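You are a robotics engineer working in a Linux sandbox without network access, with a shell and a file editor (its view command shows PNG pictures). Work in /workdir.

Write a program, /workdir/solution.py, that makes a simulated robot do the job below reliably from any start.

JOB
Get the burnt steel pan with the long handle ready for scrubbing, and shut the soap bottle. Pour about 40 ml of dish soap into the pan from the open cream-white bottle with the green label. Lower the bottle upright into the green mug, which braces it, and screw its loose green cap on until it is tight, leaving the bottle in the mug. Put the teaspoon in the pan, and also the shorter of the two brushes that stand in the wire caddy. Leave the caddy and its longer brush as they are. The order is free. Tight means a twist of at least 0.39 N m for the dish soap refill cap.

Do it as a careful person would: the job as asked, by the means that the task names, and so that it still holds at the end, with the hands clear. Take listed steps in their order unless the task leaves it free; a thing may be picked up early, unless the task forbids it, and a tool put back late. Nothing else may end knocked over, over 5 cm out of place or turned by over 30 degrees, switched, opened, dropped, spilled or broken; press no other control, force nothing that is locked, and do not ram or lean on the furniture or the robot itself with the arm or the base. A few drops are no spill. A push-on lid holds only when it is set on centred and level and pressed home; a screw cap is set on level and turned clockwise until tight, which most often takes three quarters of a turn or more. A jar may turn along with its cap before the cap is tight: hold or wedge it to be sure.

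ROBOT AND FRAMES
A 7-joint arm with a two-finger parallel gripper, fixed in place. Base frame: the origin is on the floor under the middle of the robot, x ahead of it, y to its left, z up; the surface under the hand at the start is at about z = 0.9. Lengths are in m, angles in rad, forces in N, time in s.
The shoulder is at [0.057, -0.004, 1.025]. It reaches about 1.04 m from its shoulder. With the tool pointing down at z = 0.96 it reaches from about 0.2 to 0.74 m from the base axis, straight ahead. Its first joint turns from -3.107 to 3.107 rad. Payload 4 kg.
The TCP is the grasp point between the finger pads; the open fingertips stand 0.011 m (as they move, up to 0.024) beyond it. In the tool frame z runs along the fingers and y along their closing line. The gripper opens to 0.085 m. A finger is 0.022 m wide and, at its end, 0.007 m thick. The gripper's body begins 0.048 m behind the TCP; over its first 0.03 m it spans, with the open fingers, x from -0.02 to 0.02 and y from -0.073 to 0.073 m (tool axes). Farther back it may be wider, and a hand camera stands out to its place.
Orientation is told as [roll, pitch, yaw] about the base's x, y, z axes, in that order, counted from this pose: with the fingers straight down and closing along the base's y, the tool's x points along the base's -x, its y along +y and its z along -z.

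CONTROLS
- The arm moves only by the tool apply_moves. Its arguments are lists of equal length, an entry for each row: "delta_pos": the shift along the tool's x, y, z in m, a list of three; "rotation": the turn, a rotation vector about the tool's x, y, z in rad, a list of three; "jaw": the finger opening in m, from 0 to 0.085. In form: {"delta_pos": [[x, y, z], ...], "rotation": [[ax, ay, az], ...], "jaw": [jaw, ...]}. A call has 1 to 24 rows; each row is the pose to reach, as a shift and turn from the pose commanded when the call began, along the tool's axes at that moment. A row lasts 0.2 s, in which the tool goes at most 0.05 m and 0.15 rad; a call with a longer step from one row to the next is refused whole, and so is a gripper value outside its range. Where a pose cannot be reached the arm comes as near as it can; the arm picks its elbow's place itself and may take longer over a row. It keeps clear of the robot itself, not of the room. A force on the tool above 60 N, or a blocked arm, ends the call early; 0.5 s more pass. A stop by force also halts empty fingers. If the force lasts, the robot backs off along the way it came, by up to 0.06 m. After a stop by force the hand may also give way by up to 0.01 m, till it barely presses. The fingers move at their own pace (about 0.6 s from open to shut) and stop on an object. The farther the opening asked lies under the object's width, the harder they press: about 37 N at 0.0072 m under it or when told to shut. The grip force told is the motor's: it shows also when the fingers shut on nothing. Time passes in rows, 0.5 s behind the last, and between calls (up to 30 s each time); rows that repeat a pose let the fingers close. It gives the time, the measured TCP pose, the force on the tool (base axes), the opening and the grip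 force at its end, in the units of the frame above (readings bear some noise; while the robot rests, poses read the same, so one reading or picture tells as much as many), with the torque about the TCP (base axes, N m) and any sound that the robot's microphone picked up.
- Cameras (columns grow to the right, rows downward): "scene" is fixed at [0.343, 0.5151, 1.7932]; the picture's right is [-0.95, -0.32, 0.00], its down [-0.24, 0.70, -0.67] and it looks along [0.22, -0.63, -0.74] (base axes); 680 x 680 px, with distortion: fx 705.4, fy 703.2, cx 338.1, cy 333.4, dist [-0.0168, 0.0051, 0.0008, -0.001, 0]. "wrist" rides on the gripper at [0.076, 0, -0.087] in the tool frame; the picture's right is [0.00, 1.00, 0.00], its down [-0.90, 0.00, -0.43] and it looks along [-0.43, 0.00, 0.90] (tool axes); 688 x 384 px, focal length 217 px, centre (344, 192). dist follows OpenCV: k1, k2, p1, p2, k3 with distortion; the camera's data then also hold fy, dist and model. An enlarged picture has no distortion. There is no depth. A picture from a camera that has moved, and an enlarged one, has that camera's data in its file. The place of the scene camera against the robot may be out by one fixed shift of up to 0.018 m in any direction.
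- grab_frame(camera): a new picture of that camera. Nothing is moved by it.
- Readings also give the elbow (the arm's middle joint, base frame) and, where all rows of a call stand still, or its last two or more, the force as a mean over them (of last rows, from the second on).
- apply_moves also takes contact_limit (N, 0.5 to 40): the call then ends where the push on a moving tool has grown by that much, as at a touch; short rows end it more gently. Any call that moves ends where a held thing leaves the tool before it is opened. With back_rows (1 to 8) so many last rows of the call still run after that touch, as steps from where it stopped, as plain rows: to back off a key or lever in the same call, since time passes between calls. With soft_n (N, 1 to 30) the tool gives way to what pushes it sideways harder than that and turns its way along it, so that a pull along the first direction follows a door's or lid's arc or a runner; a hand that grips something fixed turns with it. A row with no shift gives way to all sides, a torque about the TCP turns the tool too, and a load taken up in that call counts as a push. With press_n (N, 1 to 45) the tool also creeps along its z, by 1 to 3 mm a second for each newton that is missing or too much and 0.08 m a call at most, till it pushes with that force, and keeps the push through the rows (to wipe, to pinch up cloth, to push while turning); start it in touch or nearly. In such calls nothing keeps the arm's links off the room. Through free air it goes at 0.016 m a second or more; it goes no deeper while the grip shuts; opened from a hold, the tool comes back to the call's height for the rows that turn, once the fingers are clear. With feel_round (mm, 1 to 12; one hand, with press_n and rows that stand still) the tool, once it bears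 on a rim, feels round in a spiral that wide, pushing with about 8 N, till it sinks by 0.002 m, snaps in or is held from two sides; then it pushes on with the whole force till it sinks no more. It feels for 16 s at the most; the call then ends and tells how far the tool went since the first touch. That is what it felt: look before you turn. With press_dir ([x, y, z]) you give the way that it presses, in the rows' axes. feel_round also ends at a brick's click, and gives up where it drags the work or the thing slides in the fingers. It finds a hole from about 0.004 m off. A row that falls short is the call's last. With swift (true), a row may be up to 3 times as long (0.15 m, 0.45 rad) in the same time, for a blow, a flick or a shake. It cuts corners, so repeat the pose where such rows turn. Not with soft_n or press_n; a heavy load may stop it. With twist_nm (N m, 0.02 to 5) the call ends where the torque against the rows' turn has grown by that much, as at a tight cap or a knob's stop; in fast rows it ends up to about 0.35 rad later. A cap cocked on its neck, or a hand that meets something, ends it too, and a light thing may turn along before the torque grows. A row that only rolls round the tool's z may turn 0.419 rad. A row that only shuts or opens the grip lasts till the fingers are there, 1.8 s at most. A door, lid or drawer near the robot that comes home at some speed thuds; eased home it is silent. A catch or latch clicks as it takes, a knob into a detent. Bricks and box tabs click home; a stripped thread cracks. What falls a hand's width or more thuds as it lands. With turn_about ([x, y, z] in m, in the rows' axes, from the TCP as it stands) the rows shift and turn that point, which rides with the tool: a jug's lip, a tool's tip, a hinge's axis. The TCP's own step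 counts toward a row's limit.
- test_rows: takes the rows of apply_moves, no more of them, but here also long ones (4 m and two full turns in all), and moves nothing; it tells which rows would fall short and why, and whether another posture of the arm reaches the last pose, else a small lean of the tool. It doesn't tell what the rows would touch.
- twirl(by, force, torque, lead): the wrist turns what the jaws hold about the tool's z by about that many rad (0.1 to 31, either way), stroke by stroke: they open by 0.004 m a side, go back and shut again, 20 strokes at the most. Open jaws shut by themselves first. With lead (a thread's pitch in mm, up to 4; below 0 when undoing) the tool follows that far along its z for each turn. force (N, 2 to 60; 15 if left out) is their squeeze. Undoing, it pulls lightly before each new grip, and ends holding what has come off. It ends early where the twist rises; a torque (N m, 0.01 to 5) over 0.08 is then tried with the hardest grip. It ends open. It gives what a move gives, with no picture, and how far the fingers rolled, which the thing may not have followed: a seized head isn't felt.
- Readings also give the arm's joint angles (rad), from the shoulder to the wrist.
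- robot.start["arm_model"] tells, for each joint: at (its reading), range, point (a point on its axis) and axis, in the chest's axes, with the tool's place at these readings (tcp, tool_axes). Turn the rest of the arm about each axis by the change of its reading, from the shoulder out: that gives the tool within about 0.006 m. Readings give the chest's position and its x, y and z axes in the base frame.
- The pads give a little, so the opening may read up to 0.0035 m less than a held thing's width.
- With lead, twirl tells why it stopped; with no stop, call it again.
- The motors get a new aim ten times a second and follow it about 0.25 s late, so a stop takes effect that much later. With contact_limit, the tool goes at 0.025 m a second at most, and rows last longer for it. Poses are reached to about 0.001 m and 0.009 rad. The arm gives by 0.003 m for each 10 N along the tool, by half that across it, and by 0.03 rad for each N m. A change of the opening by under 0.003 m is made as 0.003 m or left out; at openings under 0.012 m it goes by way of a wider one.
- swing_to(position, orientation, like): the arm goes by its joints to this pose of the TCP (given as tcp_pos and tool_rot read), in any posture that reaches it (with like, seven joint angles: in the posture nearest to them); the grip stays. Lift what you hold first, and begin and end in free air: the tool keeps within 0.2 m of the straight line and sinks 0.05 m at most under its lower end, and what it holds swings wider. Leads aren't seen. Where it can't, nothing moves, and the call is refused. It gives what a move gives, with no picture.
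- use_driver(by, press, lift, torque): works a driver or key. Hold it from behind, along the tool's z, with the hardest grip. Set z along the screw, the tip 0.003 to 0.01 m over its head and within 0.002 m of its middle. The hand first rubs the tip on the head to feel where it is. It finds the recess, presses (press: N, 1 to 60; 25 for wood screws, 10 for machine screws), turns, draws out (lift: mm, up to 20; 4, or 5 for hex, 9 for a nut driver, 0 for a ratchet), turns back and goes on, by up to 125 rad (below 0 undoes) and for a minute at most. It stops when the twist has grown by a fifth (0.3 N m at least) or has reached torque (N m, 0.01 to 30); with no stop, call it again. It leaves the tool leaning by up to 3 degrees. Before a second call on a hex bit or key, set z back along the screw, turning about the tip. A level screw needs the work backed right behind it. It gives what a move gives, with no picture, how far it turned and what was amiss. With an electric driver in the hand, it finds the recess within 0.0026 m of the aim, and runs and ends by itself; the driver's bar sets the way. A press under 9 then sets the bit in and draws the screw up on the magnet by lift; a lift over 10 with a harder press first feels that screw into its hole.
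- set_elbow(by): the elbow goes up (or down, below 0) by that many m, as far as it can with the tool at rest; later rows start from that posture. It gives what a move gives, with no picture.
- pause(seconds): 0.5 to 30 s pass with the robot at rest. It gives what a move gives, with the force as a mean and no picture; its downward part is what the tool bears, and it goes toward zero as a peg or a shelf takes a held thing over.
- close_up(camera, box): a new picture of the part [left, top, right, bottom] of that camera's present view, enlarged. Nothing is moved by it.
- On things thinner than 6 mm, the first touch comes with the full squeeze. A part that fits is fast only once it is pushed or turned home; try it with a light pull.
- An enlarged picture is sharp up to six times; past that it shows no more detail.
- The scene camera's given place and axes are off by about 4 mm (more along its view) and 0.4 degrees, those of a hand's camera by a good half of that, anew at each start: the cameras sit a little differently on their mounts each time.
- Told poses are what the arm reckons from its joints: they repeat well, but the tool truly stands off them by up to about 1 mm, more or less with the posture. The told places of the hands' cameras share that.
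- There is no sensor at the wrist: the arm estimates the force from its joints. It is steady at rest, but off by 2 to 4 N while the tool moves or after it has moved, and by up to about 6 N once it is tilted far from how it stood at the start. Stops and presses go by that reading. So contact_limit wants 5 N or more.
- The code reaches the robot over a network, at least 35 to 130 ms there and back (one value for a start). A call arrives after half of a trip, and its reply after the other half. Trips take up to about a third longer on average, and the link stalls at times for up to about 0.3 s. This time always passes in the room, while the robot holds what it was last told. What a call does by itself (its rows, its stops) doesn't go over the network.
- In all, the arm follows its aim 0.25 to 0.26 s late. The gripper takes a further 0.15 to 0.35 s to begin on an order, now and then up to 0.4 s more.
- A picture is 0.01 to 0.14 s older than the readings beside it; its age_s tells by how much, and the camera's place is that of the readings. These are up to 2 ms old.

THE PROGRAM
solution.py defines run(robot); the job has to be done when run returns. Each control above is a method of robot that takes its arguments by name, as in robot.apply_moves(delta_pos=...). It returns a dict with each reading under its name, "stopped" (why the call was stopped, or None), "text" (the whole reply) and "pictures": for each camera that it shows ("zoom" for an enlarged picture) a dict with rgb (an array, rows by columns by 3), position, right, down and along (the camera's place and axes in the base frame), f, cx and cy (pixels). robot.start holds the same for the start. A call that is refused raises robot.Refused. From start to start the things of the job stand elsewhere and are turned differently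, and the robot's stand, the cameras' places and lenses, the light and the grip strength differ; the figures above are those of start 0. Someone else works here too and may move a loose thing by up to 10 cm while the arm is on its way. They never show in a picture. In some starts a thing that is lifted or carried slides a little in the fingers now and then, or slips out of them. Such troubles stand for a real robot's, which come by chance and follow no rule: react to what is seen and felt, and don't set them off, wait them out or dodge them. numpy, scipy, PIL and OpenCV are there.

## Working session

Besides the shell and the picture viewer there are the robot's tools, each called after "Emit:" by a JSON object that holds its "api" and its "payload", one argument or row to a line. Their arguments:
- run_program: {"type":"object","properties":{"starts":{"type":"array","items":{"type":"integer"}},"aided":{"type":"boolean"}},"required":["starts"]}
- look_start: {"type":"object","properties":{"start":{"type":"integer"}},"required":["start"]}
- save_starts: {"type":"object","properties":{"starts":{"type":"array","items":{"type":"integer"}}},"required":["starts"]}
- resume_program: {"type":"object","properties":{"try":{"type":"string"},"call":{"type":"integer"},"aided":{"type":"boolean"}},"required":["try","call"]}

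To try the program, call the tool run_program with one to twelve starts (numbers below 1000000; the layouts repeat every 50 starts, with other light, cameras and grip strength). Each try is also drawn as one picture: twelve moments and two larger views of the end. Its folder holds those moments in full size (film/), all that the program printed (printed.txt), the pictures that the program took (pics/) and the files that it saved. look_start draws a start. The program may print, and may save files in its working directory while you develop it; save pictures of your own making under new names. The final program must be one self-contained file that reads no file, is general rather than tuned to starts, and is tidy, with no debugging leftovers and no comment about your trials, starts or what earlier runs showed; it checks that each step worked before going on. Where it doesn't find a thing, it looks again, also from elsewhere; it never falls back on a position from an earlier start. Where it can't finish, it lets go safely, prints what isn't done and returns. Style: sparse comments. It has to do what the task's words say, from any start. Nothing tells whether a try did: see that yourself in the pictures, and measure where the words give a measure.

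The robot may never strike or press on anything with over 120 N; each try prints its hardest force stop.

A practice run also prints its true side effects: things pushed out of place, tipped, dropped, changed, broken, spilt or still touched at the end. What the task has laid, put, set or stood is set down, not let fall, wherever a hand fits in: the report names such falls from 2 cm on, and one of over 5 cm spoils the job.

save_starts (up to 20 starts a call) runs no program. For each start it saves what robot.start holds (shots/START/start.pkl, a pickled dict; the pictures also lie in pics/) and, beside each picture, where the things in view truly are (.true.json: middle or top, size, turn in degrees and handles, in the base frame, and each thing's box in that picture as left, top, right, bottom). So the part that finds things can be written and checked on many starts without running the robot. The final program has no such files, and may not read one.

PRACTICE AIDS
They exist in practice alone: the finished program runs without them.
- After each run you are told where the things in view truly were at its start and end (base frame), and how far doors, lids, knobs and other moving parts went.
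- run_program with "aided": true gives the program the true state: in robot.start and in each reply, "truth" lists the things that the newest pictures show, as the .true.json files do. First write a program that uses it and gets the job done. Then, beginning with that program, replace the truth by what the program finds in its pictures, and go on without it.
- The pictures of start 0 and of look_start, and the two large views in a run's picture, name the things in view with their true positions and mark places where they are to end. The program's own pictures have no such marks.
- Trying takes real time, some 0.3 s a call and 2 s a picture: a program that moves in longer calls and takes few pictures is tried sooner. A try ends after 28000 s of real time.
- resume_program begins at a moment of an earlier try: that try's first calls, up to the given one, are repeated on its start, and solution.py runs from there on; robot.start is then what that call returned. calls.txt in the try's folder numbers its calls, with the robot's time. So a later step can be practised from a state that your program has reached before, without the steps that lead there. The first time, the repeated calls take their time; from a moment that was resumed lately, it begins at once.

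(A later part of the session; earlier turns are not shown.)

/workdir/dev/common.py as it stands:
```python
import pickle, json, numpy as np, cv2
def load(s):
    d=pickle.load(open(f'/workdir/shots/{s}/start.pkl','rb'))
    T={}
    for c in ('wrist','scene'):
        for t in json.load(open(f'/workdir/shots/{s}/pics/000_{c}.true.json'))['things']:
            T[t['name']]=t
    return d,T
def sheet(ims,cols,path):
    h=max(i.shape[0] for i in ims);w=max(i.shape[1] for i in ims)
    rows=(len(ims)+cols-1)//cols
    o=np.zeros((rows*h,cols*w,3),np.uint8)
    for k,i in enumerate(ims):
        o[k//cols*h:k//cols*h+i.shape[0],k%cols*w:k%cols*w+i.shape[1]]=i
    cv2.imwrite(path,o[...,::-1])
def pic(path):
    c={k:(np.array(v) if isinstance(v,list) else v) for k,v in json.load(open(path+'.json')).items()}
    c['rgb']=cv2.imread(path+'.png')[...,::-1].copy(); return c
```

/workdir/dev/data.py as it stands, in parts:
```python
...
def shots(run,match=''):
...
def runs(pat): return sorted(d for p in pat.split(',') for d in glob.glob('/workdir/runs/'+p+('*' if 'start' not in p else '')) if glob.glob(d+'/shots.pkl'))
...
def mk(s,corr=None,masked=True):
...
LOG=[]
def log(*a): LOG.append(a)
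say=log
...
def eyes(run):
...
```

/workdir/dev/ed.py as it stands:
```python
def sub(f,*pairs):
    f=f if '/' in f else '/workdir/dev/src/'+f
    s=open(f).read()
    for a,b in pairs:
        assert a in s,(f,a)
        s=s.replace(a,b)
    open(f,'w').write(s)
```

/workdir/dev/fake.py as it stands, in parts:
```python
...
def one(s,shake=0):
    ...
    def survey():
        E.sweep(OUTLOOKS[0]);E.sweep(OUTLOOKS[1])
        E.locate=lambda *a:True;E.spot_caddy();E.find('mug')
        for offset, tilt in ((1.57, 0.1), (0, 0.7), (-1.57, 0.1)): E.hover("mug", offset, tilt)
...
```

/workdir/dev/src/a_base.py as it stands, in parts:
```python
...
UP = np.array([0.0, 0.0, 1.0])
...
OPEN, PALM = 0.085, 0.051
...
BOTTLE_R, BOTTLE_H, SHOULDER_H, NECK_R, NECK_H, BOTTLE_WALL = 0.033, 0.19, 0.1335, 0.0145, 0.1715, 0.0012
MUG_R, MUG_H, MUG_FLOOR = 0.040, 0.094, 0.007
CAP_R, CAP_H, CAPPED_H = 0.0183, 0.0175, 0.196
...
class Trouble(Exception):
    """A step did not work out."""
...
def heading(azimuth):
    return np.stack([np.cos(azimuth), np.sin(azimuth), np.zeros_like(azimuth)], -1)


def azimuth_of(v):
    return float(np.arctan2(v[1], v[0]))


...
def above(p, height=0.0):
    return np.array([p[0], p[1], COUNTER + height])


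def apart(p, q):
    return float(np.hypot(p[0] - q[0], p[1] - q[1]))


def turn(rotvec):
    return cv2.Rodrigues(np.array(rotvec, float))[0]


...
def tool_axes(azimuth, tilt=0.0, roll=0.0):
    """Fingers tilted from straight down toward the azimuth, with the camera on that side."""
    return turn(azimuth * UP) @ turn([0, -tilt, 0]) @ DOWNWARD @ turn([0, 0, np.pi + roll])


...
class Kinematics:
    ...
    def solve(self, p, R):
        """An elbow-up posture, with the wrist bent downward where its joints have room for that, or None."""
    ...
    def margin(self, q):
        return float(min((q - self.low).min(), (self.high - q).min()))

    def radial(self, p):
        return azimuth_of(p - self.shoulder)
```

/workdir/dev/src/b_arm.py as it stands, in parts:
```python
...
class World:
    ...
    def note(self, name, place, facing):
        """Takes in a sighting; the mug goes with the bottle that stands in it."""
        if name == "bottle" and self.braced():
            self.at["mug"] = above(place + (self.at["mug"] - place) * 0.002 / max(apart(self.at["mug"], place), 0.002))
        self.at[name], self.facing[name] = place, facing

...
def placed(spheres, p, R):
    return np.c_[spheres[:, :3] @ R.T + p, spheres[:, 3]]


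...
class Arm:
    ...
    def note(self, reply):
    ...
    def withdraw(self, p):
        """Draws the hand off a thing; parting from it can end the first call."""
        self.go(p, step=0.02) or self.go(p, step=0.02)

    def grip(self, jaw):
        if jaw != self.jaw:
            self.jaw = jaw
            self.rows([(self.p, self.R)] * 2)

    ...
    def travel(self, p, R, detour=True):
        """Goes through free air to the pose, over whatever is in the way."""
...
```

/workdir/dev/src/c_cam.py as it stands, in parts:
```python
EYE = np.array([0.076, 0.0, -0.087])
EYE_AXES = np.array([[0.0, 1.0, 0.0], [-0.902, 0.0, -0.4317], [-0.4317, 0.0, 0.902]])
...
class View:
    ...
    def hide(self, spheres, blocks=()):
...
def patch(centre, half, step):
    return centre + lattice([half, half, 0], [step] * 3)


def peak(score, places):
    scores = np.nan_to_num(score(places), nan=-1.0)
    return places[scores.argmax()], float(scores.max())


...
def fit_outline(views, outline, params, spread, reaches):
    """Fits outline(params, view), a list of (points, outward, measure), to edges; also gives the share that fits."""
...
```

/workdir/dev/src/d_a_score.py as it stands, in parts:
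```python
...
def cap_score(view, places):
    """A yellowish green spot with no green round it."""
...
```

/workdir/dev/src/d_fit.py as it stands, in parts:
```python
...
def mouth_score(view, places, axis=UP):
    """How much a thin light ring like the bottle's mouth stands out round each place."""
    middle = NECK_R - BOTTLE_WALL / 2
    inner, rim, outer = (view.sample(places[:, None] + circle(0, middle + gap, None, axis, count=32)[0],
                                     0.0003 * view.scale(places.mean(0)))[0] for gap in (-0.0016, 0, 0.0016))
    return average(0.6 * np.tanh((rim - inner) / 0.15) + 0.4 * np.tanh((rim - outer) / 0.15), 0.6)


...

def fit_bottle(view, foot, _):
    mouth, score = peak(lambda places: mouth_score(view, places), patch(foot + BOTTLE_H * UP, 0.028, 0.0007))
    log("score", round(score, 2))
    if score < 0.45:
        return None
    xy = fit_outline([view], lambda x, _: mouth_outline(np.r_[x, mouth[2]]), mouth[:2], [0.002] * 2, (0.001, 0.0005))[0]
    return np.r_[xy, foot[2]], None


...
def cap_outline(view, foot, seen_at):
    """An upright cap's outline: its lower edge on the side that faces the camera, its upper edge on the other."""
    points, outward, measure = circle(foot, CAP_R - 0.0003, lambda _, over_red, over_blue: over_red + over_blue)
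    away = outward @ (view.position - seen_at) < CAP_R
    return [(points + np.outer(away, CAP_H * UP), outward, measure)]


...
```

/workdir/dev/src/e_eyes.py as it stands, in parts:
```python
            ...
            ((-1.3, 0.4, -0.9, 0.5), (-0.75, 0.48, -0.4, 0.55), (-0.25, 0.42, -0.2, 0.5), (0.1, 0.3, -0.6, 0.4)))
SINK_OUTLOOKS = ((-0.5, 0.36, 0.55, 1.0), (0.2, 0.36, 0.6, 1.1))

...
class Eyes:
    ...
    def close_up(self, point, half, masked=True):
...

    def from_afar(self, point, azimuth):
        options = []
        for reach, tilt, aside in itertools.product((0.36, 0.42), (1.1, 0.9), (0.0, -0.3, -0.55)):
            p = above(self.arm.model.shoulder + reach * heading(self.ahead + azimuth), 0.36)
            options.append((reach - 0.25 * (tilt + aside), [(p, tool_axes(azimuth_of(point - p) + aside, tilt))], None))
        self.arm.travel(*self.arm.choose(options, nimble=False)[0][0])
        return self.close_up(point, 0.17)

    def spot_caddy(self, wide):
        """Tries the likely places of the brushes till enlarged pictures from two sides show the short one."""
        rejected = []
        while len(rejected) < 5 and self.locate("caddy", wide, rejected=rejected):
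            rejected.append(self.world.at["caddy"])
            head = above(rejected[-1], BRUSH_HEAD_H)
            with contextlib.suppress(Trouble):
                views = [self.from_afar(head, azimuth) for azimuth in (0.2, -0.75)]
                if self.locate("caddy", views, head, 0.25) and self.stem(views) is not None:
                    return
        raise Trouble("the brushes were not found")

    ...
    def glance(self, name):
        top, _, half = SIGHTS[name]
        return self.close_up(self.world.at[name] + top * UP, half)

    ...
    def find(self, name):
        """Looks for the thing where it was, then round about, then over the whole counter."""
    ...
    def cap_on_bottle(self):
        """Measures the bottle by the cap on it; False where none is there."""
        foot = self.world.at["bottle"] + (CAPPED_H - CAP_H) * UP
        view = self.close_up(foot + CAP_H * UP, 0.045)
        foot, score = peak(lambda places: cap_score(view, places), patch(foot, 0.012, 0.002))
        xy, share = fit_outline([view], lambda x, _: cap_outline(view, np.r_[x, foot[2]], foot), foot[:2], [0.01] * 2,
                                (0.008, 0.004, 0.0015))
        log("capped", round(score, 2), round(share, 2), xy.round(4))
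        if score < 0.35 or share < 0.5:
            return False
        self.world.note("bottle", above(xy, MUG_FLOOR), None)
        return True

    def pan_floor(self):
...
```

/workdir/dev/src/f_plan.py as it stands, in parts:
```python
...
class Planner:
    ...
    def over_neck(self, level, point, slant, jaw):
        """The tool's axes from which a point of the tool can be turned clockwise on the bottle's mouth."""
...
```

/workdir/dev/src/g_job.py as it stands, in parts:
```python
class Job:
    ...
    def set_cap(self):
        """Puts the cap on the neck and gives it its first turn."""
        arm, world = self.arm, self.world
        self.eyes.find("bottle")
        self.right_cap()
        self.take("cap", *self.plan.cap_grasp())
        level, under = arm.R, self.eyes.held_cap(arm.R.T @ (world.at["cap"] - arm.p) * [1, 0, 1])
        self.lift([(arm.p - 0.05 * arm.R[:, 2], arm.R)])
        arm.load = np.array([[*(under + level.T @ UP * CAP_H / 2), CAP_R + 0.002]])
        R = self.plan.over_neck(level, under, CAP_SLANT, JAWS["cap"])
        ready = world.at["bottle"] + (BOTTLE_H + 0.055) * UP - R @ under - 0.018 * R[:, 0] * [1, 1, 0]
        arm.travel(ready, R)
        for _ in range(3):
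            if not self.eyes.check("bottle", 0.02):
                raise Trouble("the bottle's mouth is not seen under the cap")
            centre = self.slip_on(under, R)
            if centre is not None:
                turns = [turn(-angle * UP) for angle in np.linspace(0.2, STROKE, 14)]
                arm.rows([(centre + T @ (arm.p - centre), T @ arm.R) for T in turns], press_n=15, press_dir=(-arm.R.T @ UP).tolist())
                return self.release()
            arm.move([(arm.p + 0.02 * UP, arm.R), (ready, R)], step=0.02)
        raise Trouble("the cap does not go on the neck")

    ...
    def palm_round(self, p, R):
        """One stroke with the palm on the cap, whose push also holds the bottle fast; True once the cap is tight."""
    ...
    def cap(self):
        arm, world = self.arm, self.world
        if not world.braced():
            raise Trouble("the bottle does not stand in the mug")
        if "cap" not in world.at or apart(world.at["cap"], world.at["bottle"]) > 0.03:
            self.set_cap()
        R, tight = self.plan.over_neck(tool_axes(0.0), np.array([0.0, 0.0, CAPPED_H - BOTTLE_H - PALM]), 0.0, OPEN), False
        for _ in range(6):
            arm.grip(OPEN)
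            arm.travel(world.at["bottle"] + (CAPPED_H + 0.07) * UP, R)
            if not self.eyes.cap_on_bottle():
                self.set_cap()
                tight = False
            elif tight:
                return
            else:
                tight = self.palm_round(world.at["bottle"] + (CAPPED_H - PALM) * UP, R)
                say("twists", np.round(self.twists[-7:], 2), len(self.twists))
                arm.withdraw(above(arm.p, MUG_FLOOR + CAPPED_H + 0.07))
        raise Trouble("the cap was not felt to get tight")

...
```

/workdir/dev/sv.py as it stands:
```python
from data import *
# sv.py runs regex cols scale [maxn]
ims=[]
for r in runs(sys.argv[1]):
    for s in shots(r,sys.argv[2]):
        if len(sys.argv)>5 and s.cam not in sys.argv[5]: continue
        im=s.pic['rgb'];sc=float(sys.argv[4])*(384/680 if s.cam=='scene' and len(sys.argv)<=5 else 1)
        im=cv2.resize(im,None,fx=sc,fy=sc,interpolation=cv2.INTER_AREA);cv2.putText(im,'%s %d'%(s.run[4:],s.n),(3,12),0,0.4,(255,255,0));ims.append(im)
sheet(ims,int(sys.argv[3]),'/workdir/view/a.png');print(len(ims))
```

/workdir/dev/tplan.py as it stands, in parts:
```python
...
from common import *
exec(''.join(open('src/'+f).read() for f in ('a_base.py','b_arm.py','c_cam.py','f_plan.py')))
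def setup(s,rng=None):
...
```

```bash
cd /workdir/dev; export OMP_NUM_THREADS=1; sed -i 's/E.spot_caddy();/E.spot_caddy(E.sweep(SINK_OUTLOOKS));/; s/E.sweep(OUTLOOKS\[0\]);E.sweep(OUTLOOKS\[1\])/E.sweep(OUTLOOKS[1]);E.sweep(OUTLOOKS[0])/' fake.py; time python3 fake.py "range(0,50,3)" 2>&1 | tail -20; cat src/[a-g]_*.py rec.py > ../solution.py
```

```text
                    ~~~~^^^^^^^^^^^^^^^
  File "/workdir/dev/fake.py", line 47, in one
    try: st();o.append('%d/%.0f'%(S['t']-t0,time.time()-t))
         ~~^^
  File "/workdir/dev/fake.py", line 43, in survey
    E.locate=lambda *a:True;E.spot_caddy(E.sweep(SINK_OUTLOOKS));E.find('mug')
                            ~~~~~~~~~~~~^^^^^^^^^^^^^^^^^^^^^^^^
  File "<string>", line 1162, in spot_caddy
TypeError: one.<locals>.survey.<locals>.<lambda>() got an unexpected keyword argument 'rejected'
"""

The above exception was the direct cause of the following exception:

Traceback (most recent call last):
  File "/workdir/dev/fake.py", line 52, in <module>
    for l in Pool(2).imap(one,eval(sys.argv[1])):
             ~~~~~~~~~~~~^^^^^^^^^^^^^^^^^^^^^^^
TypeError: one.<locals>.survey.<locals>.<lambda>() got an unexpected keyword argument 'rejected'
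real	0m8.582s
user	0m4.213s
sys	0m0.399s
```

```bash
cd /workdir/dev; export OMP_NUM_THREADS=1; sed -i 's/E.locate=lambda \*a:True/E.locate=lambda *a,**k:True/' fake.py; time python3 fake.py "range(0,50,3)" 2>&1 | tail -20; cat src/[a-g]_*.py rec.py > ../solution.py
```

```text
0  51/5 60/7 104/2 30/1 36/3 
3  67/5 63/4 105/4 27/1 38/4 
6  68/2 64/12 103/5 29/3 40/3 
9  51/5 62/8 104/4 32/4 41/7 
12  49/3 61/8 99/6 27/2 41/3 
15  67/2 61/8 106/4 32/2 41/2 
18  67/4 62/4 105/4 32/3 41/9 
21  68/4 63/5 104/5 27/2 40/3 
24  66/4 60/7 104/3 34/1 41/4 
27  67/5 62/7 104/5 32/2 43/3 
30  65/3 62/5 99/2 26/1 41/2 
33  64/1 62/6 99/3 30/2 38/2 
36  67/1 61/6 104/2 26/2 40/5 
39  51/2 61/6 104/7 32/5 41/4 
42  55/8 62/10 108/4 29/1 43/3 
45  55/3 60/6 98/3 34/2 40/3 
48  65/2 63/7 104/2 35/3 40/4 
real	3m2.790s
user	3m49.489s
sys	0m0.525s
```

Emit:
{"api": "run_program", "payload": {
  "starts": [231,237],
  "aided": true
}}

```text
start 231: the program ran to its end; ended at 484 s after 282 calls; force stops 0; side effects: none; picture: runs/036_start231/film.png
truly, at the start (base frame, m): dish soap refill bottle middle [0.618, -0.038, 0.995], turned 65.0 degrees; burnt milk pan middle [0.763, -0.075, 0.949], turned 90.0 degrees; used mug middle [0.36, -0.362, 0.947], turned -80.0 degrees; used teaspoon middle [0.484, -0.175, 0.907], turned 61.0 degrees; coconut fibre pot brush middle [0.763, 0.235, 1.004], turned 130.0 degrees; dish soap refill cap middle [0.48, -0.05, 0.909], turned -90.0 degrees
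truly, at the end (base frame, m): dish soap refill bottle middle [0.357, -0.344, 1.002], turned -5.0 degrees; burnt milk pan middle [0.763, -0.075, 0.949], turned 90.0 degrees; used mug middle [0.36, -0.362, 0.947], turned -83.0 degrees; used teaspoon middle [0.769, -0.174, 0.945], turned 169.0 degrees; coconut fibre pot brush middle [0.773, -0.145, 0.957], turned 121.0 degrees; soap pump middle [0.791, 0.128, 1.051], slid to -0.0 (shut 0.0, open 0.011); pump collar middle [0.799, 0.127, 0.985], turned -92.0 degrees; soap dispenser middle [0.799, 0.127, 0.98], turned -92.0 degrees; wire hanging clip middle [0.747, 0.168, 0.935], turned -90.0 degrees; clip jaw middle [0.723, 0.167, 0.924], turned to -0.0 degrees (shut -20.0, open 24.0); greasy dinner plate middle [0.575, -0.42, 0.912], turned -90.0 degrees; wire sink caddy middle [0.806, 0.185, 0.958], turned -91.0 degrees; wooden dish brush middle [0.811, 0.241, 1.03], turned 145.0 degrees; striped knitted scrubber middle [0.728, 0.17, 0.86], its own corners [[0.725, 0.213, 0.813], [0.727, 0.138, 0.806], [0.736, 0.127, 0.906], [0.727, 0.202, 0.915]], 15% lying open; used teacup middle [0.8, -0.515, 0.931], turned -60.0 degrees
truly, parts that move: soap pump slides from 0 (shut) to 11 (open) mm: -0 at the start, -0 to -0 on the way, -0 at the end; clip jaw turns from -20 (shut) to 24 (open) degrees: -0 at the start, -0 to -0 on the way, -0 at the end; tap lever turns from 0 (shut) to 18 (open) degrees: 0 at the start, 0 to 0 on the way, 0 at the end; cutlery unit drawer slides from 0 (shut) to 565 (open) mm: 0 at the start, 0 to 0 on the way, 0 at the end; tap spout turns from 0 (shut) to 55 (open) degrees: 0 at the start, 0 to 0 on the way, 0 at the end; tap heat hub turns from 0 (shut) to 70 (open) degrees: -0 at the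 start, -0 to -0 on the way, -0 at the end
standing 298.9 0.0
dose -1 107 3.1 33 297.7 263.4 True
dose -1 39 4.7 4 264.0 256.4 True
hollow 0.28 None
cap on [ 0.3  0.4 -9.5] [ 1.  -0.  27.3]
TROUBLE cap the bottle was not found 
twists [-0.09  0.14 -0.01  0.1  -0.04 -0.08 -0.06] 10
TROUBLE cap the bottle was not found 
twists [0.55 0.58 0.35 0.52 0.4  0.42 0.47] 18

start 237: the program ran to its end; ended at 401 s after 242 calls; force stops 0; side effects: none; picture: runs/036_start237/film.png
truly, at the start (base frame, m): dish soap refill bottle middle [0.496, -0.13, 0.995], turned -10.0 degrees; burnt milk pan middle [0.757, -0.146, 0.949], turned 170.0 degrees; used mug middle [0.237, -0.11, 0.947], turned 111.0 degrees; used teaspoon middle [0.484, -0.203, 0.907], turned 175.0 degrees; coconut fibre pot brush middle [0.762, 0.235, 1.004], turned 130.0 degrees; dish soap refill cap middle [0.48, -0.05, 0.909], turned -90.0 degrees
truly, at the end (base frame, m): dish soap refill bottle middle [0.244, -0.127, 1.002], turned -56.0 degrees; burnt milk pan middle [0.757, -0.146, 0.949], turned 170.0 degrees; used mug middle [0.239, -0.11, 0.947], turned 108.0 degrees; used teaspoon middle [0.841, -0.186, 0.946], turned 169.0 degrees; coconut fibre pot brush middle [0.844, -0.162, 0.964], turned 78.0 degrees; soap pump middle [0.79, 0.129, 1.051], slid to -0.0 (shut 0.0, open 0.011); pump collar middle [0.797, 0.129, 0.985], turned -91.0 degrees; soap dispenser middle [0.797, 0.129, 0.98], turned -91.0 degrees; wire hanging clip middle [0.746, 0.169, 0.935], turned -90.0 degrees; clip jaw middle [0.722, 0.168, 0.924], turned to -0.0 degrees (shut -20.0, open 24.0); wooden dish brush middle [0.809, 0.242, 1.03], turned 145.0 degrees; wire sink caddy middle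 [0.804, 0.186, 0.958], turned -90.0 degrees; greasy dinner plate middle [0.575, -0.42, 0.912], turned -90.0 degrees; used teacup middle [0.8, -0.515, 0.931], turned -60.0 degrees; striped knitted scrubber middle [0.729, 0.171, 0.86], its own corners [[0.726, 0.214, 0.813], [0.728, 0.139, 0.805], [0.735, 0.128, 0.906], [0.727, 0.203, 0.914]], 13% lying open
truly, parts that move: cutlery unit drawer slides from 0 (shut) to 565 (open) mm: 0 at the start, 0 to 0 on the way, 0 at the end; soap pump slides from 0 (shut) to 11 (open) mm: -0 at the start, -0 to -0 on the way, -0 at the end; clip jaw turns from -20 (shut) to 24 (open) degrees: -0 at the start, -0 to -0 on the way, -0 at the end; tap lever turns from 0 (shut) to 18 (open) degrees: 0 at the start, 0 to 0 on the way, 0 at the end; tap spout turns from 0 (shut) to 55 (open) degrees: 0 at the start, 0 to 0 on the way, 0 at the end; tap heat hub turns from 0 (shut) to 70 (open) degrees: -0 at the start, -0 to -0 on the way, -0 at the end
standing 298.3 0.0
dose -1 102 3.7 32 300.2 271.0 True
dose -1 56 4.1 8 271.0 261.5 True
hollow 0.31 None
cap on [-0.1  0.5 -9.6] [ 0.1  0.  26.7]
twists [0.19 0.2  0.15 0.17 0.19 0.18 0.1 ] 10
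twists [0.57 0.61 0.47 0.4  0.54 0.59 0.74] 18
```

```bash
cd /workdir/dev; export OMP_NUM_THREADS=1; for s in 231 237; do grep -nE "locate caddy|stem|capped|cap_on_bottle|TROUBLE|twist " ../runs/036_start$s/log.txt | cut -c1-170; done; python3 sv.py 036 cap_on_bottle 4 0.9 2>&1 | tail -2
```

```text
28:  locate caddy (array([0.75789736, 0.25418559, 0.9       ]), np.float64(0.0), np.float64(0.46106268970908665))
31:  locate caddy (array([0.82789736, 0.22418559, 0.9       ]), np.float64(0.0), np.float64(0.34087732992112096))
36:  locate caddy (array([0.76789736, 0.25418559, 0.9       ]), np.float64(0.0), np.float64(0.44528803551650875))
38:  stem 0.92
183:113 0.0 close_up cap/cap_on_bottle/close_up pNone w0.0000 FNone   
184:  capped 1.0 0.38 [ 0.3541 -0.3466]
227:  TROUBLE cap the bottle was not found 
231:145 0.0 close_up cap/cap_on_bottle/close_up pNone w0.0000 FNone   
232:  capped 1.0 0.92 [ 0.3595 -0.3437]
238:  twist [0.   0.19 0.1 ] [-1.   4.1 50. ] [ 0.8 -1.7  1.3]
240:  twist [-0.1   0.33 -0.1 ] [ 0.4  2.3 52.4] [ 0.7 -2.1  1. ]
242:  twist [-0.03  0.4  -0.06] [ 0.9  2.5 52.9] [ 0.4 -2.5  0.9]
244:  twist [-0.23  0.46 -0.09] [ 0.7  1.4 53.6] [-0.1 -2.1  0.6]
246:  twist [-0.1   0.08  0.14] [-1.6  1.3 55. ] [-0.2 -2.4  0.4]
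248:  twist [-0.02  0.06 -0.01] [-0.6 -0.3 53.4] [-0.9 -2.1  0.3]
250:  twist [ 0.07 -0.04  0.1 ] [-2.1 -1.5 55.9] [-1.  -1.9  0.1]
252:  twist [ 0.    0.21 -0.04] [ 0.2 -0.9 55.4] [-1.3 -1.3 -0.1]
254:  twist [ 0.03  0.02 -0.08] [-0.5 -0.5 56. ] [-1.5 -1.1 -0.3]
256:  twist [-0.07 -0.19 -0.06] [-3.1  1.  54.7] [-1.1 -0.9 -0.5]
262:164 0.0 close_up cap/cap_on_bottle/close_up pNone w0.0000 FNone   
263:  capped 1.0 0.33 [ 0.3549 -0.3465]
305:  TROUBLE cap the bottle was not found 
309:195 0.0 close_up cap/cap_on_bottle/close_up pNone w0.0000 FNone   
310:  capped 1.0 0.85 [ 0.36   -0.3432]
316:  twist [ 0.04  0.14 -0.01] [-0.2  3.8 50.1] [ 1.1 -1.8 -0.6]
318:  twist [-0.05  0.33  0.55] [ 0.2  2.9 52.2] [ 0.9 -2.1 -0.8]
320:  twist [-0.2   0.01  0.58] [-1.1  2.8 53.8] [ 0.7 -2.4 -0.7]
322:  twist [-0.24  0.29  0.35] [ 0.4  2.  53.2] [ 0.5 -2.2 -0.6]
324:  twist [-0.14 -0.11  0.52] [-0.8  0.8 52.9] [-0.2 -2.1 -0.7]
326:  twist [-0.14 -0.3   0.4 ] [-2.4  0.3 56.8] [-0.7 -2.1 -0.8]
328:  twist [-0.08  0.02  0.42] [-0.9 -0.3 53.4] [-0.7 -2.3 -0.8]
330:  twist [ 0.11 -0.08  0.47] [-1.5 -2.7 53.4] [-1.2 -2.1 -0.7]
335:211 0.0 close_up cap/cap_on_bottle/close_up pNone w0.0000 FNone   
336:  capped 1.0 0.81 [ 0.3591 -0.3429]
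392:  stem 0.91
33:  locate caddy (array([0.76554401, 0.2427344 , 0.9       ]), np.float64(0.0), np.float64(0.5881594384400199))
36:  locate caddy (array([0.81554401, 0.2227344 , 0.9       ]), np.float64(0.0), np.float64(0.29115350949897756))
39:  locate caddy (array([0.76554401, 0.1927344 , 0.9       ]), np.float64(0.0), np.float64(0.2430598579304394))
42:  locate caddy (array([0.90554401, 0.2027344 , 0.9       ]), np.float64(0.0), np.float64(0.2275648263456264))
47:  locate caddy (array([0.76554401, 0.2527344 , 0.9       ]), np.float64(0.0), np.float64(0.663472722359577))
49:  stem 0.92
215:125 0.0 close_up cap/cap_on_bottle/close_up pNone w0.0000 FNone   
216:  capped 1.0 1.0 [ 0.2444 -0.127 ]
222:  twist [ 0.   -0.16  0.1 ] [-3.9  0.3 48.9] [ 1.8 -1.5  1.9]
224:  twist [ 0.06 -0.08  0.09] [-3.3 -0.4 51.2] [ 1.7 -1.8  1.8]
226:  twist [-0.16  0.38  0.1 ] [-1.8  0.2 52.9] [ 2.  -1.   1.5]
228:  twist [0.06 0.08 0.19] [-1.5  0.2 53.5] [ 1.4 -1.2  1.1]
230:  twist [0.09 0.12 0.2 ] [-1.6 -1.1 53.6] [ 1.3 -0.9  1. ]
232:  twist [-0.36  0.19  0.15] [-1.1  1.1 54.4] [ 1.  -1.   0.8]
234:  twist [-0.08  0.14  0.17] [-1.6 -0.5 52.6] [ 0.9 -0.8  0.6]
236:  twist [ 0.36 -0.1   0.19] [-3.2 -1.7 52.8] [ 0.9 -0.6  0.5]
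238:  twist [ 0.32 -0.12  0.18] [-1.5 -1.  52.3] [ 0.6 -0.7  0.3]
240:  twist [ 0.28 -0.07  0.1 ] [-2.8 -1.2 56. ] [ 0.7 -0.2  0.1]
246:144 0.0 close_up cap/cap_on_bottle/close_up pNone w0.0000 FNone   
247:  capped 1.0 0.96 [ 0.2455 -0.1264]
254:  twist [-0.19  0.05  0.18] [-2.6  3.9 49.4] [ 2.3 -1.   0.3]
256:  twist [0.04 0.21 0.57] [-0.5  0.5 52.4] [ 2.4 -0.9  0.1]
258:  twist [-0.19  0.13  0.61] [-0.7  3.1 53.9] [ 2.2 -1.3 -0.2]
260:  twist [-0.26 -0.13  0.47] [-1.7  3.2 53.1] [ 1.5 -1.2  0. ]
262:  twist [0.13 0.03 0.4 ] [ 0.  -0.9 54.2] [ 1.1 -0.9  0. ]
264:  twist [ 0.14 -0.09  0.54] [-1.7 -1.3 54. ] [ 1.  -0.9  0. ]
266:  twist [0.27 0.09 0.59] [-1.8 -1.3 53.5] [ 1.  -0.9  0. ]
268:  twist [0.34 0.15 0.74] [-1.  -2.8 55.7] [ 0.8 -1.  -0.2]
273:161 0.0 close_up cap/cap_on_bottle/close_up pNone w0.0000 FNone   
274:  capped 1.0 0.89 [ 0.2453 -0.1262]
331:  stem 0.91
8
```

View /workdir/view/a.png

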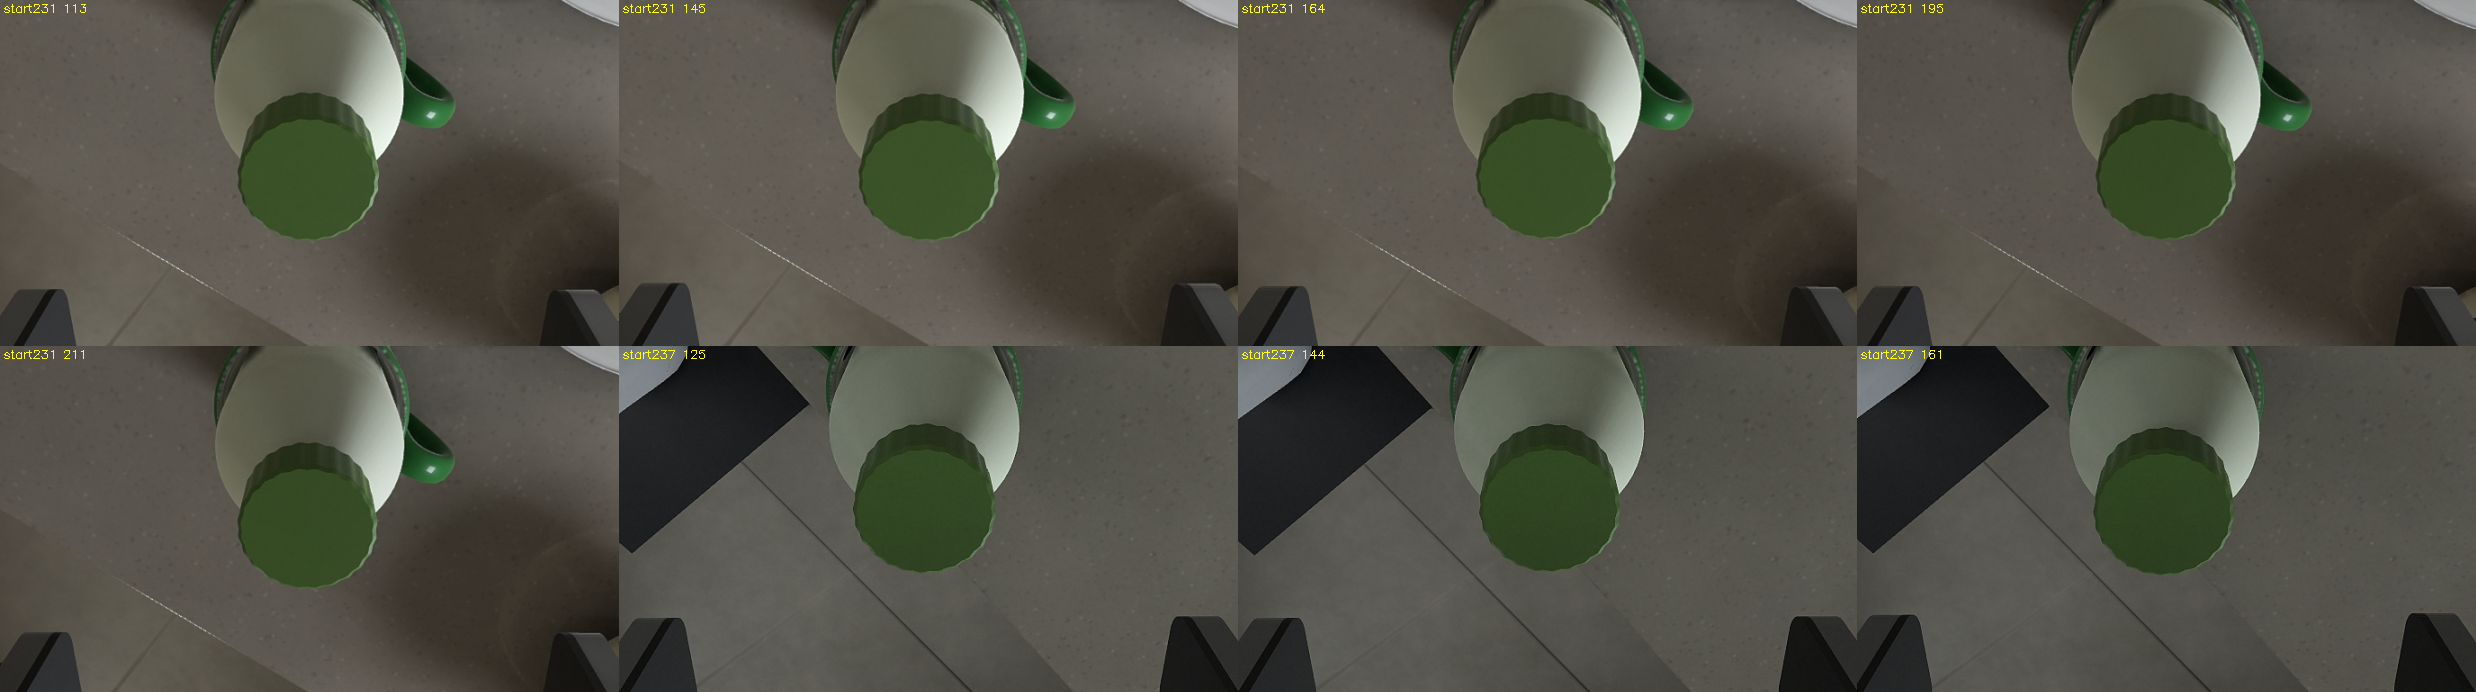

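```bash
cd /workdir/dev; sed -n 20,40p ../runs/036_start231/log.txt | cut -c1-200;  sed -n 24,50p ../runs/036_start237/log.txt | cut -c1-200; sed -n 14,26p ../runs/036_start237/calls.txt | cut -c1-300
```

```text
  locate mug (array([ 0.35789736, -0.34581441,  0.9       ]), np.float64(0.0), np.float64(0.7255873228303499))
  locate pan (array([ 0.75789736, -0.15581441,  0.9       ]), np.float64(1.5707963267948966), np.float64(0.5500462164114915))
  locate cap (array([ 0.47789736, -0.04581441,  0.9       ]), np.float64(0.0), np.float64(0.8333333331018518))
  locate spoon (array([ 0.48289736, -0.17381441,  0.9       ]), np.float64(1.0471975511965976), np.float32(0.6037465))
14 42.0 apply_moves survey/sweep/travel/move p[0.2501, -0.3064, 1.2794] w0.0852 F[0.5, 2.3, -2.5]   
15 0.0 grab_frame survey/sweep/frame pNone w0.0000 FNone   
16 45.1 apply_moves survey/sweep/travel/move p[0.4023, -0.1112, 1.2798] w0.0852 F[0.5, 1.0, -3.4]   
17 0.0 grab_frame survey/sweep/frame pNone w0.0000 FNone   
  locate caddy (array([0.75789736, 0.25418559, 0.9       ]), np.float64(0.0), np.float64(0.46106268970908665))
18 49.1 apply_moves survey/spot_caddy/from_afar/travel/move p[0.4025, -0.1112, 1.2605] w0.0852 F[-0.2, 2.1, -1.6]   
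19 0.0 close_up survey/spot_caddy/from_afar/close_up pNone w0.0000 FNone   
  locate caddy (array([0.82789736, 0.22418559, 0.9       ]), np.float64(0.0), np.float64(0.34087732992112096))
20 52.7 apply_moves survey/spot_caddy/from_afar/travel/move p[0.4022, -0.1121, 1.2599] w0.0852 F[-1.1, 1.9, -1.8]   
21 0.0 close_up survey/spot_caddy/from_afar/close_up pNone w0.0000 FNone   
22 56.0 apply_moves survey/spot_caddy/from_afar/travel/move p[0.1675, -0.3438, 1.2591] w0.0852 F[0.0, 2.7, -3.1]   
23 0.0 close_up survey/spot_caddy/from_afar/close_up pNone w0.0000 FNone   
  locate caddy (array([0.76789736, 0.25418559, 0.9       ]), np.float64(0.0), np.float64(0.44528803551650875))
  tuft 0.74
  stem 0.92
24 61.3 apply_moves survey/calibrate/find:mug/confirm:mug/hover:mug/travel/move p[0.3282, -0.311, 1.1183] w0.0852 F[2.7, 1.8, -1.1]   
25 0.0 close_up survey/calibrate/find:mug/confirm:mug/check:mug/glance:mug/close_up pNone w0.0000 FNone   
  locate bottle (array([ 0.49554401, -0.1272656 ,  0.9       ]), np.float64(0.0), np.float64(0.7235436331570227))
  locate mug (array([ 0.24554401, -0.1372656 ,  0.9       ]), np.float64(0.0), np.float64(0.5981605293080479))
  locate pan (array([ 0.83554401, -0.1672656 ,  0.9       ]), np.float64(2.9321531433504737), np.float64(0.676137935251252))
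  locate cap (array([ 0.48554401, -0.0472656 ,  0.9       ]), np.float64(0.0), np.float64(0.7692307689349112))
  locate spoon (array([ 0.48854401, -0.2032656 ,  0.9       ]), np.float64(3.036872898470133), np.float32(0.6157535))
16 44.9 apply_moves survey/sweep/travel/move p[0.237, -0.3147, 1.2801] w0.0851 F[-0.4, 1.1, -1.0]   
17 0.0 grab_frame survey/sweep/frame pNone w0.0000 FNone   
18 47.8 apply_moves survey/sweep/travel/move p[0.3973, -0.1247, 1.281] w0.0851 F[-0.2, 0.2, -0.6]   
19 0.0 grab_frame survey/sweep/frame pNone w0.0000 FNone   
  locate caddy (array([0.76554401, 0.2427344 , 0.9       ]), np.float64(0.0), np.float64(0.5881594384400199))
20 51.0 apply_moves survey/spot_caddy/from_afar/travel/move p[0.3975, -0.1258, 1.2604] w0.0851 F[-1.9, 1.0, -0.8]   
21 0.0 close_up survey/spot_caddy/from_afar/close_up pNone w0.0000 FNone   
  locate caddy (array([0.81554401, 0.2227344 , 0.9       ]), np.float64(0.0), np.float64(0.29115350949897756))
22 54.3 apply_moves survey/spot_caddy/from_afar/travel/move p[0.3976, -0.1256, 1.2599] w0.0851 F[-3.2, -0.5, -1.5]   
23 0.0 close_up survey/spot_caddy/from_afar/close_up pNone w0.0000 FNone   
  locate caddy (array([0.76554401, 0.1927344 , 0.9       ]), np.float64(0.0), np.float64(0.2430598579304394))
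24 56.9 apply_moves survey/spot_caddy/from_afar/travel/move p[0.3982, -0.1262, 1.2594] w0.0851 F[-2.1, 0.9, 0.3]   
25 0.0 close_up survey/spot_caddy/from_afar/close_up pNone w0.0000 FNone   
  locate caddy (array([0.90554401, 0.2027344 , 0.9       ]), np.float64(0.0), np.float64(0.2275648263456264))
26 59.6 apply_moves survey/spot_caddy/from_afar/travel/move p[0.3973, -0.1257, 1.2605] w0.0851 F[-3.2, -0.1, 0.6]   
27 0.0 close_up survey/spot_caddy/from_afar/close_up pNone w0.0000 FNone   
28 62.9 apply_moves survey/spot_caddy/from_afar/travel/move p[0.1711, -0.4058, 1.2616] w0.0851 F[-2.4, 1.6, -1.9]   
29 0.0 close_up survey/spot_caddy/from_afar/close_up pNone w0.0000 FNone   
  locate caddy (array([0.76554401, 0.2527344 , 0.9       ]), np.float64(0.0), np.float64(0.663472722359577))
  tuft 0.75
  stem 0.92
30 REFUSED swing_to it found no way there; nothing moved
14 24.0 s grab_frame
15 24.0 s grab_frame
16 44.9 s apply_moves
17 45.0 s grab_frame
18 47.8 s apply_moves
19 47.8 s grab_frame
20 51.0 s apply_moves
21 51.0 s close_up
22 54.3 s apply_moves
23 54.4 s close_up
24 56.9 s apply_moves
25 57.0 s close_up
26 59.6 s apply_moves
```

```bash
cd /workdir/dev; export OMP_NUM_THREADS=1; cat > t10.py <<'E'
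from data import *
s=next(shots('036_start237','from_afar'));arm=s.arm;head=np.array([0.7655,0.2427,1.053])
print(arm.model.low,arm.model.high,arm.model.shoulder)
ahead=arm.model.radial(s.p)-0.2;print(ahead)
for az in (-0.75,-0.55):
  for reach,tilt,aside in itertools.product((0.36,0.42,0.48),(1.1,0.9,0.7),(0,-0.3,-0.55,-0.75)):
    p=above(arm.model.shoulder+reach*heading(ahead+az),0.36);R=tool_axes(azimuth_of(head-p)+aside,tilt)
    q=arm.model.solve(p,R);c=EYE_AXES@(R.T@(head-p)-EYE)
    if q is not None: print(az,reach,tilt,aside,q.round(2),round(arm.model.margin(q),2),(217*c[:2]/c[2]).round())
E
python3 t10.py 2>&1 | tail -70
```

```text
[-3.05433 -2.19911 -3.05433  0.03491 -3.05433 -2.04204 -3.05433] [3.05433 2.19911 3.05433 2.53073 3.05433 2.04204 3.05433] [ 6.0100e-02 -2.0000e-04  1.0247e+00]
-0.5563649531950768
-0.75 0.36 1.1 -0.55 [-2.09  0.32 -0.16  1.33 -0.94  2.04  1.93] 0.0 [-135. -127.]
-0.75 0.36 1.1 -0.75 [-2.12  0.2  -0.08  1.48 -0.99  1.93  1.91] 0.11 [-192. -112.]
-0.75 0.36 0.9 -0.55 [-2.    0.27 -0.12  1.23 -0.82  2.03  1.87] 0.02 [-157. -187.]
-0.75 0.36 0.9 -0.75 [-2.02  0.16 -0.06  1.37 -0.86  1.91  1.8 ] 0.13 [-221. -167.]
-0.75 0.36 0.7 -0.55 [-1.89  0.23 -0.08  1.14 -0.68  2.01  1.8 ] 0.03 [-195. -272.]
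-0.75 0.36 0.7 -0.75 [-1.9   0.14 -0.04  1.26 -0.7   1.9   1.69] 0.14 [-269. -241.]
-0.75 0.42 1.1 -0.55 [-2.    0.48 -0.2   1.09 -0.95  2.04  1.82] 0.01 [-136. -130.]
-0.75 0.42 1.1 -0.75 [-2.02  0.35 -0.12  1.28 -1.    1.91  1.83] 0.14 [-195. -115.]
-0.75 0.42 0.9 -0.55 [-1.92  0.44 -0.17  0.99 -0.82  2.04  1.76] 0.0 [-159. -192.]
-0.75 0.42 0.9 -0.75 [-1.94  0.32 -0.09  1.16 -0.86  1.9   1.73] 0.14 [-225. -171.]
-0.75 0.42 0.7 -0.75 [-1.83  0.3  -0.08  1.05 -0.7   1.91  1.63] 0.13 [-275. -248.]
-0.75 0.48 1.1 -0.75 [-1.94  0.52 -0.15  1.02 -1.01  1.92  1.72] 0.13 [-198. -119.]
-0.75 0.48 0.9 -0.75 [-1.86  0.5  -0.13  0.89 -0.86  1.94  1.63] 0.1 [-229. -176.]
-0.75 0.48 0.7 -0.75 [-1.77  0.49 -0.11  0.76 -0.69  1.98  1.54] 0.06 [-282. -255.]
-0.55 0.36 1.1 -0.55 [-1.91  0.23 -0.1   1.46 -0.98  1.95  1.92] 0.09 [-130. -119.]
-0.55 0.36 1.1 -0.75 [-1.93  0.11 -0.03  1.6  -1.03  1.84  1.88] 0.2 [-186. -104.]
-0.55 0.36 0.9 -0.55 [-1.82  0.18 -0.07  1.35 -0.85  1.93  1.82] 0.11 [-151. -176.]
-0.55 0.36 0.9 -0.75 [-1.83  0.07 -0.02  1.47 -0.88  1.81  1.74] 0.23 [-211. -156.]
-0.55 0.36 0.7 -0.55 [-1.7   0.15 -0.05  1.24 -0.7   1.92  1.71] 0.12 [-186. -255.]
-0.55 0.36 0.7 -0.75 [-1.7   0.06 -0.01  1.35 -0.71  1.81  1.59] 0.24 [-255. -225.]
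-0.55 0.42 1.1 -0.55 [-1.82  0.38 -0.14  1.24 -0.99  1.94  1.83] 0.11 [-132. -122.]
-0.55 0.42 1.1 -0.75 [-1.82  0.26 -0.06  1.42 -1.04  1.8   1.81] 0.24 [-188. -107.]
-0.55 0.42 0.9 -0.55 [-1.73  0.35 -0.11  1.12 -0.85  1.94  1.74] 0.11 [-153. -180.]
-0.55 0.42 0.9 -0.75 [-1.74  0.23 -0.04  1.29 -0.88  1.8   1.68] 0.24 [-215. -159.]
-0.55 0.42 0.7 -0.55 [-1.63  0.33 -0.09  1.01 -0.69  1.94  1.65] 0.1 [-189. -261.]
-0.55 0.42 0.7 -0.75 [-1.63  0.22 -0.04  1.15 -0.71  1.81  1.55] 0.23 [-259. -230.]
-0.55 0.48 1.1 -0.55 [-1.73  0.56 -0.17  0.95 -0.99  1.96  1.71] 0.08 [-133. -125.]
-0.55 0.48 1.1 -0.75 [-1.74  0.42 -0.08  1.18 -1.04  1.81  1.73] 0.24 [-191. -110.]
-0.55 0.48 0.9 -0.55 [-1.66  0.54 -0.15  0.82 -0.85  1.99  1.63] 0.06 [-155. -184.]
-0.55 0.48 0.9 -0.75 [-1.66  0.4  -0.07  1.04 -0.88  1.82  1.61] 0.22 [-218. -164.]
-0.55 0.48 0.7 -0.55 [-1.56  0.53 -0.12  0.69 -0.69  2.03  1.56] 0.02 [-193. -268.]
-0.55 0.48 0.7 -0.75 [-1.57  0.4  -0.07  0.9  -0.7   1.86  1.49] 0.18 [-265. -237.]
```

```bash
cd /workdir/dev; export OMP_NUM_THREADS=1; cat > /tmp/e.py <<'E'
from ed import *
sub('e_eyes.py',
('''    def from_afar(self, point, azimuth):
        options = []
        for reach, tilt, aside in itertools.product((0.36, 0.42), (1.1, 0.9), (0.0, -0.3, -0.55)):
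            p = above(self.arm.model.shoulder + reach * heading(self.ahead + azimuth), 0.36)
''','''    def from_afar(self, point, offset):
        options = []
        for reach, tilt, aside in itertools.product((0.36, 0.42), (1.1, 0.9), (0.0, -0.3, -0.55)):
            p = above(self.arm.model.shoulder + reach * heading(self.arm.model.radial(point) + offset), 0.36)
'''),
('''[self.from_afar(head, azimuth) for azimuth in (0.2, -0.75)]''','''[self.from_afar(head, offset) for offset in (-0.15, -0.7)]'''),
('''SINK_OUTLOOKS = ((-0.5, 0.36, 0.55, 1.0), (0.2, 0.36, 0.6, 1.1))''','''SINK_OUTLOOKS = ((0.1, 0.36, 0.7, 1.1), (0.65, 0.36, 0.9, 1.1))'''),
('''        foot = self.world.at["bottle"] + (CAPPED_H - CAP_H) * UP
        view = self.close_up(foot + CAP_H * UP, 0.045)
        foot, score = peak(lambda places: cap_score(view, places), patch(foot, 0.012, 0.002))
        xy, share = fit_outline([view], lambda x, _: cap_outline(view, np.r_[x, foot[2]], foot), foot[:2], [0.01] * 2,
                                (0.008, 0.004, 0.0015))
        log("capped", round(score, 2), round(share, 2), xy.round(4))
        if score < 0.35 or share < 0.5:
            return False
        self.world.note("bottle", above(xy, MUG_FLOOR), None)
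        return True
''','''        found = fit_capped(self.glance("bottle"), self.world.at["bottle"])
        if found:
            self.world.note("bottle", *found)
        return bool(found)
'''))
sub('d_fit.py',
('''def fit_bottle(view, foot, _):
''','''def fit_capped(view, foot):
    """The bottle as the cap on its neck shows it, or None."""
    cap, score = peak(lambda places: cap_score(view, places), patch(foot + (CAPPED_H - CAP_H) * UP, 0.024, 0.002))
    if score < 0.35:
        return None
    xy, share = fit_outline([view], lambda x, _: cap_outline(view, np.r_[x, cap[2]], cap), cap[:2], [0.01] * 2,
                            (0.008, 0.006, 0.003, 0.002))
    log("capped", round(score, 2), round(share, 2), xy.round(4))
    return (np.r_[xy, foot[2]], None) if share > 0.5 else None


def fit_bottle(view, foot, _):
'''),
('''    if score < 0.45:
        return None
    xy = fit_outline([view], lambda x, _: mouth_outline''','''    if score < 0.45:
        return fit_capped(view, foot)
    xy = fit_outline([view], lambda x, _: mouth_outline'''))
sub('c_cam.py',
('''    scores = np.nan_to_num(score(places), nan=-1.0)
    return places[scores.argmax()], float(scores.max())
''','''    """The place with the best score, the middlemost where several tie, and that score."""
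    scores = np.nan_to_num(score(places), nan=-1.0)
    tied = places[scores > scores.max() - 1e-4]
    return tied[np.linalg.norm(tied - tied.mean(0), axis=1).argmin()], float(scores.max())
'''))
sub('g_job.py',
('''        """Puts the cap on the neck and gives it its first turn."""
        arm, world = self.arm, self.world
        self.eyes.find("bottle")
''','''        """Puts the cap on the neck, unless it is there, and gives it its first turn."""
        arm, world = self.arm, self.world
        self.eyes.find("bottle")
        if self.eyes.cap_on_bottle():
            return
'''),
('''        if "cap" not in world.at or apart(world.at["cap"], world.at["bottle"]) > 0.03:
            self.set_cap()
        R, tight = self.plan.over_neck(tool_axes(0.0), np.array([0.0, 0.0, CAPPED_H - BOTTLE_H - PALM]), 0.0, OPEN), False
        for _ in range(6):
            arm.grip(OPEN)
            arm.travel(world.at["bottle"] + (CAPPED_H + 0.07) * UP, R)
            if not self.eyes.cap_on_bottle():
                self.set_cap()
                tight = False
            elif tight:
                return
            else:
                tight = self.palm_round(world.at["bottle"] + (CAPPED_H - PALM) * UP, R)
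                say("twists", np.round(self.twists[-7:], 2), len(self.twists))
                arm.withdraw(above(arm.p, MUG_FLOOR + CAPPED_H + 0.07))
''','''        self.set_cap()
        arm.grip(OPEN)
        R, tight = self.plan.over_neck(tool_axes(0.0), np.array([0.0, 0.0, CAPPED_H - BOTTLE_H - PALM]), 0.0, OPEN), False
        for _ in range(6):
            arm.travel(world.at["bottle"] + (CAPPED_H + 0.07) * UP, R)
            if not self.eyes.cap_on_bottle():
                raise Trouble("the cap is not seen on the bottle")
            if tight:
                return
            tight = self.palm_round(world.at["bottle"] + (CAPPED_H - PALM) * UP, R)
            say("twists", np.round(self.twists[-7:], 2), len(self.twists))
            arm.withdraw(above(arm.p, MUG_FLOOR + CAPPED_H + 0.07))
'''))
E
PYTHONPATH=. python3 /tmp/e.py
cat > t11.py <<'E'
from data import *
for r in runs(sys.argv[1]):
    pos=[];neg=[]
    for s in shots(r,'cap_on_bottle|check:bottle'):
        v=mk(s);LOG.clear()
        if 0.03<s.gripper_width<0.04: v.hide(placed(np.array([[0,0,0.018,CAP_R+0.008]]),s.p,s.R))
        capped=s.T['cap']['centre'][2]>1.05 and 'cap_on' in s.tag
        f=fit_capped(v,s.at['bottle']+[0.006,-0.008,0])
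        if capped:
            m=peak(lambda places: mouth_score(v, places), patch(s.at['bottle'] + BOTTLE_H * UP, 0.028, 0.0007))[1]
            pos.append((LOG[-1][1:3] if LOG else None,round(m,2)))
        else: neg.append(LOG[-1][1:3] if LOG else 0)
    print(r.split('/')[-1],pos,[n for n in neg if n],len(neg),flush=True)
E
python3 t11.py 036,032 2>&1 | tail -20
```

```text
032_start111 [((1.0, 0.94), 0.19), ((1.0, 0.97), 0.17)] [(0.43, 0.15)] 7
032_start112 [((1.0, 0.94), 0.18), ((1.0, 0.93), 0.18)] [(0.4, 0.17)] 7
032_start113 [((1.0, 0.99), 0.15), ((1.0, 1.0), 0.16)] [(0.37, 0.24), (0.44, 0.06), (0.45, 0.08), (0.43, 0.35), (0.45, 0.12)] 17
032_start115 [((1.0, 0.74), 0.23), ((1.0, 0.76), 0.22), ((1.0, 0.58), 0.21), ((1.0, 0.56), 0.22), ((1.0, 0.58), 0.25), ((1.0, 0.56), 0.21), ((1.0, 0.57), 0.2), ((1.0, 0.57), 0.2)] [] 12
032_start116 [((1.0, 0.56), 0.16), ((1.0, 0.88), 0.17)] [(0.4, 0.06), (0.44, 0.14), (0.43, 0.31), (0.42, 0.06), (0.43, 0.1), (0.37, 0.08), (0.35, 0.11)] 12
032_start118 [((1.0, 0.99), 0.19), ((1.0, 0.94), 0.19)] [(0.38, 0.26), (0.35, 0.31)] 7
032_start119 [((1.0, 1.0), 0.21), ((1.0, 0.96), 0.18)] [(0.37, 0.03), (0.38, 0.12), (0.42, 0.32)] 12
032_start120 [((1.0, 0.96), 0.2), ((0.99, 0.99), 0.21)] [(0.44, 0.21), (0.49, 0.07), (0.47, 0.29), (0.39, 0.19), (0.38, 0.21)] 7
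032_start121 [((1.0, 0.94), 0.18), ((1.0, 0.9), 0.17)] [(0.4, 0.11), (0.45, 0.11), (0.41, 0.1)] 12
032_start123 [((1.0, 0.97), 0.18), ((1.0, 0.83), 0.23)] [(0.36, 0.15), (0.41, 0.08)] 7
032_start124 [((0.99, 0.99), 0.18), ((0.99, 0.96), 0.2), ((0.99, 0.94), 0.18)] [(0.38, 0.07), (0.39, 0.07), (0.39, 0.04), (0.44, 0.0), (0.43, 0.11), (0.35, 0.11)] 17
032_start135 [((1.0, 0.92), 0.17), ((1.0, 0.83), 0.16)] [(0.47, 0.12), (0.45, 0.15), (0.46, 0.25), (0.57, 0.24)] 7
036_start231 [((1.0, 0.96), 0.2), ((1.0, 0.96), 0.21), ((1.0, 0.97), 0.19), ((1.0, 0.97), 0.24), ((1.0, 0.94), 0.21)] [(1.0, 1.0), (1.0, 0.99), (1.0, 1.0), (1.0, 0.92), (1.0, 0.89), (1.0, 0.92)] 13
036_start237 [((1.0, 1.0), 0.2), ((1.0, 0.99), 0.19), ((1.0, 0.99), 0.18)] [(0.55, 0.08), (0.51, 0.14), (0.38, 0.15), (0.4, 0.24)] 7
```

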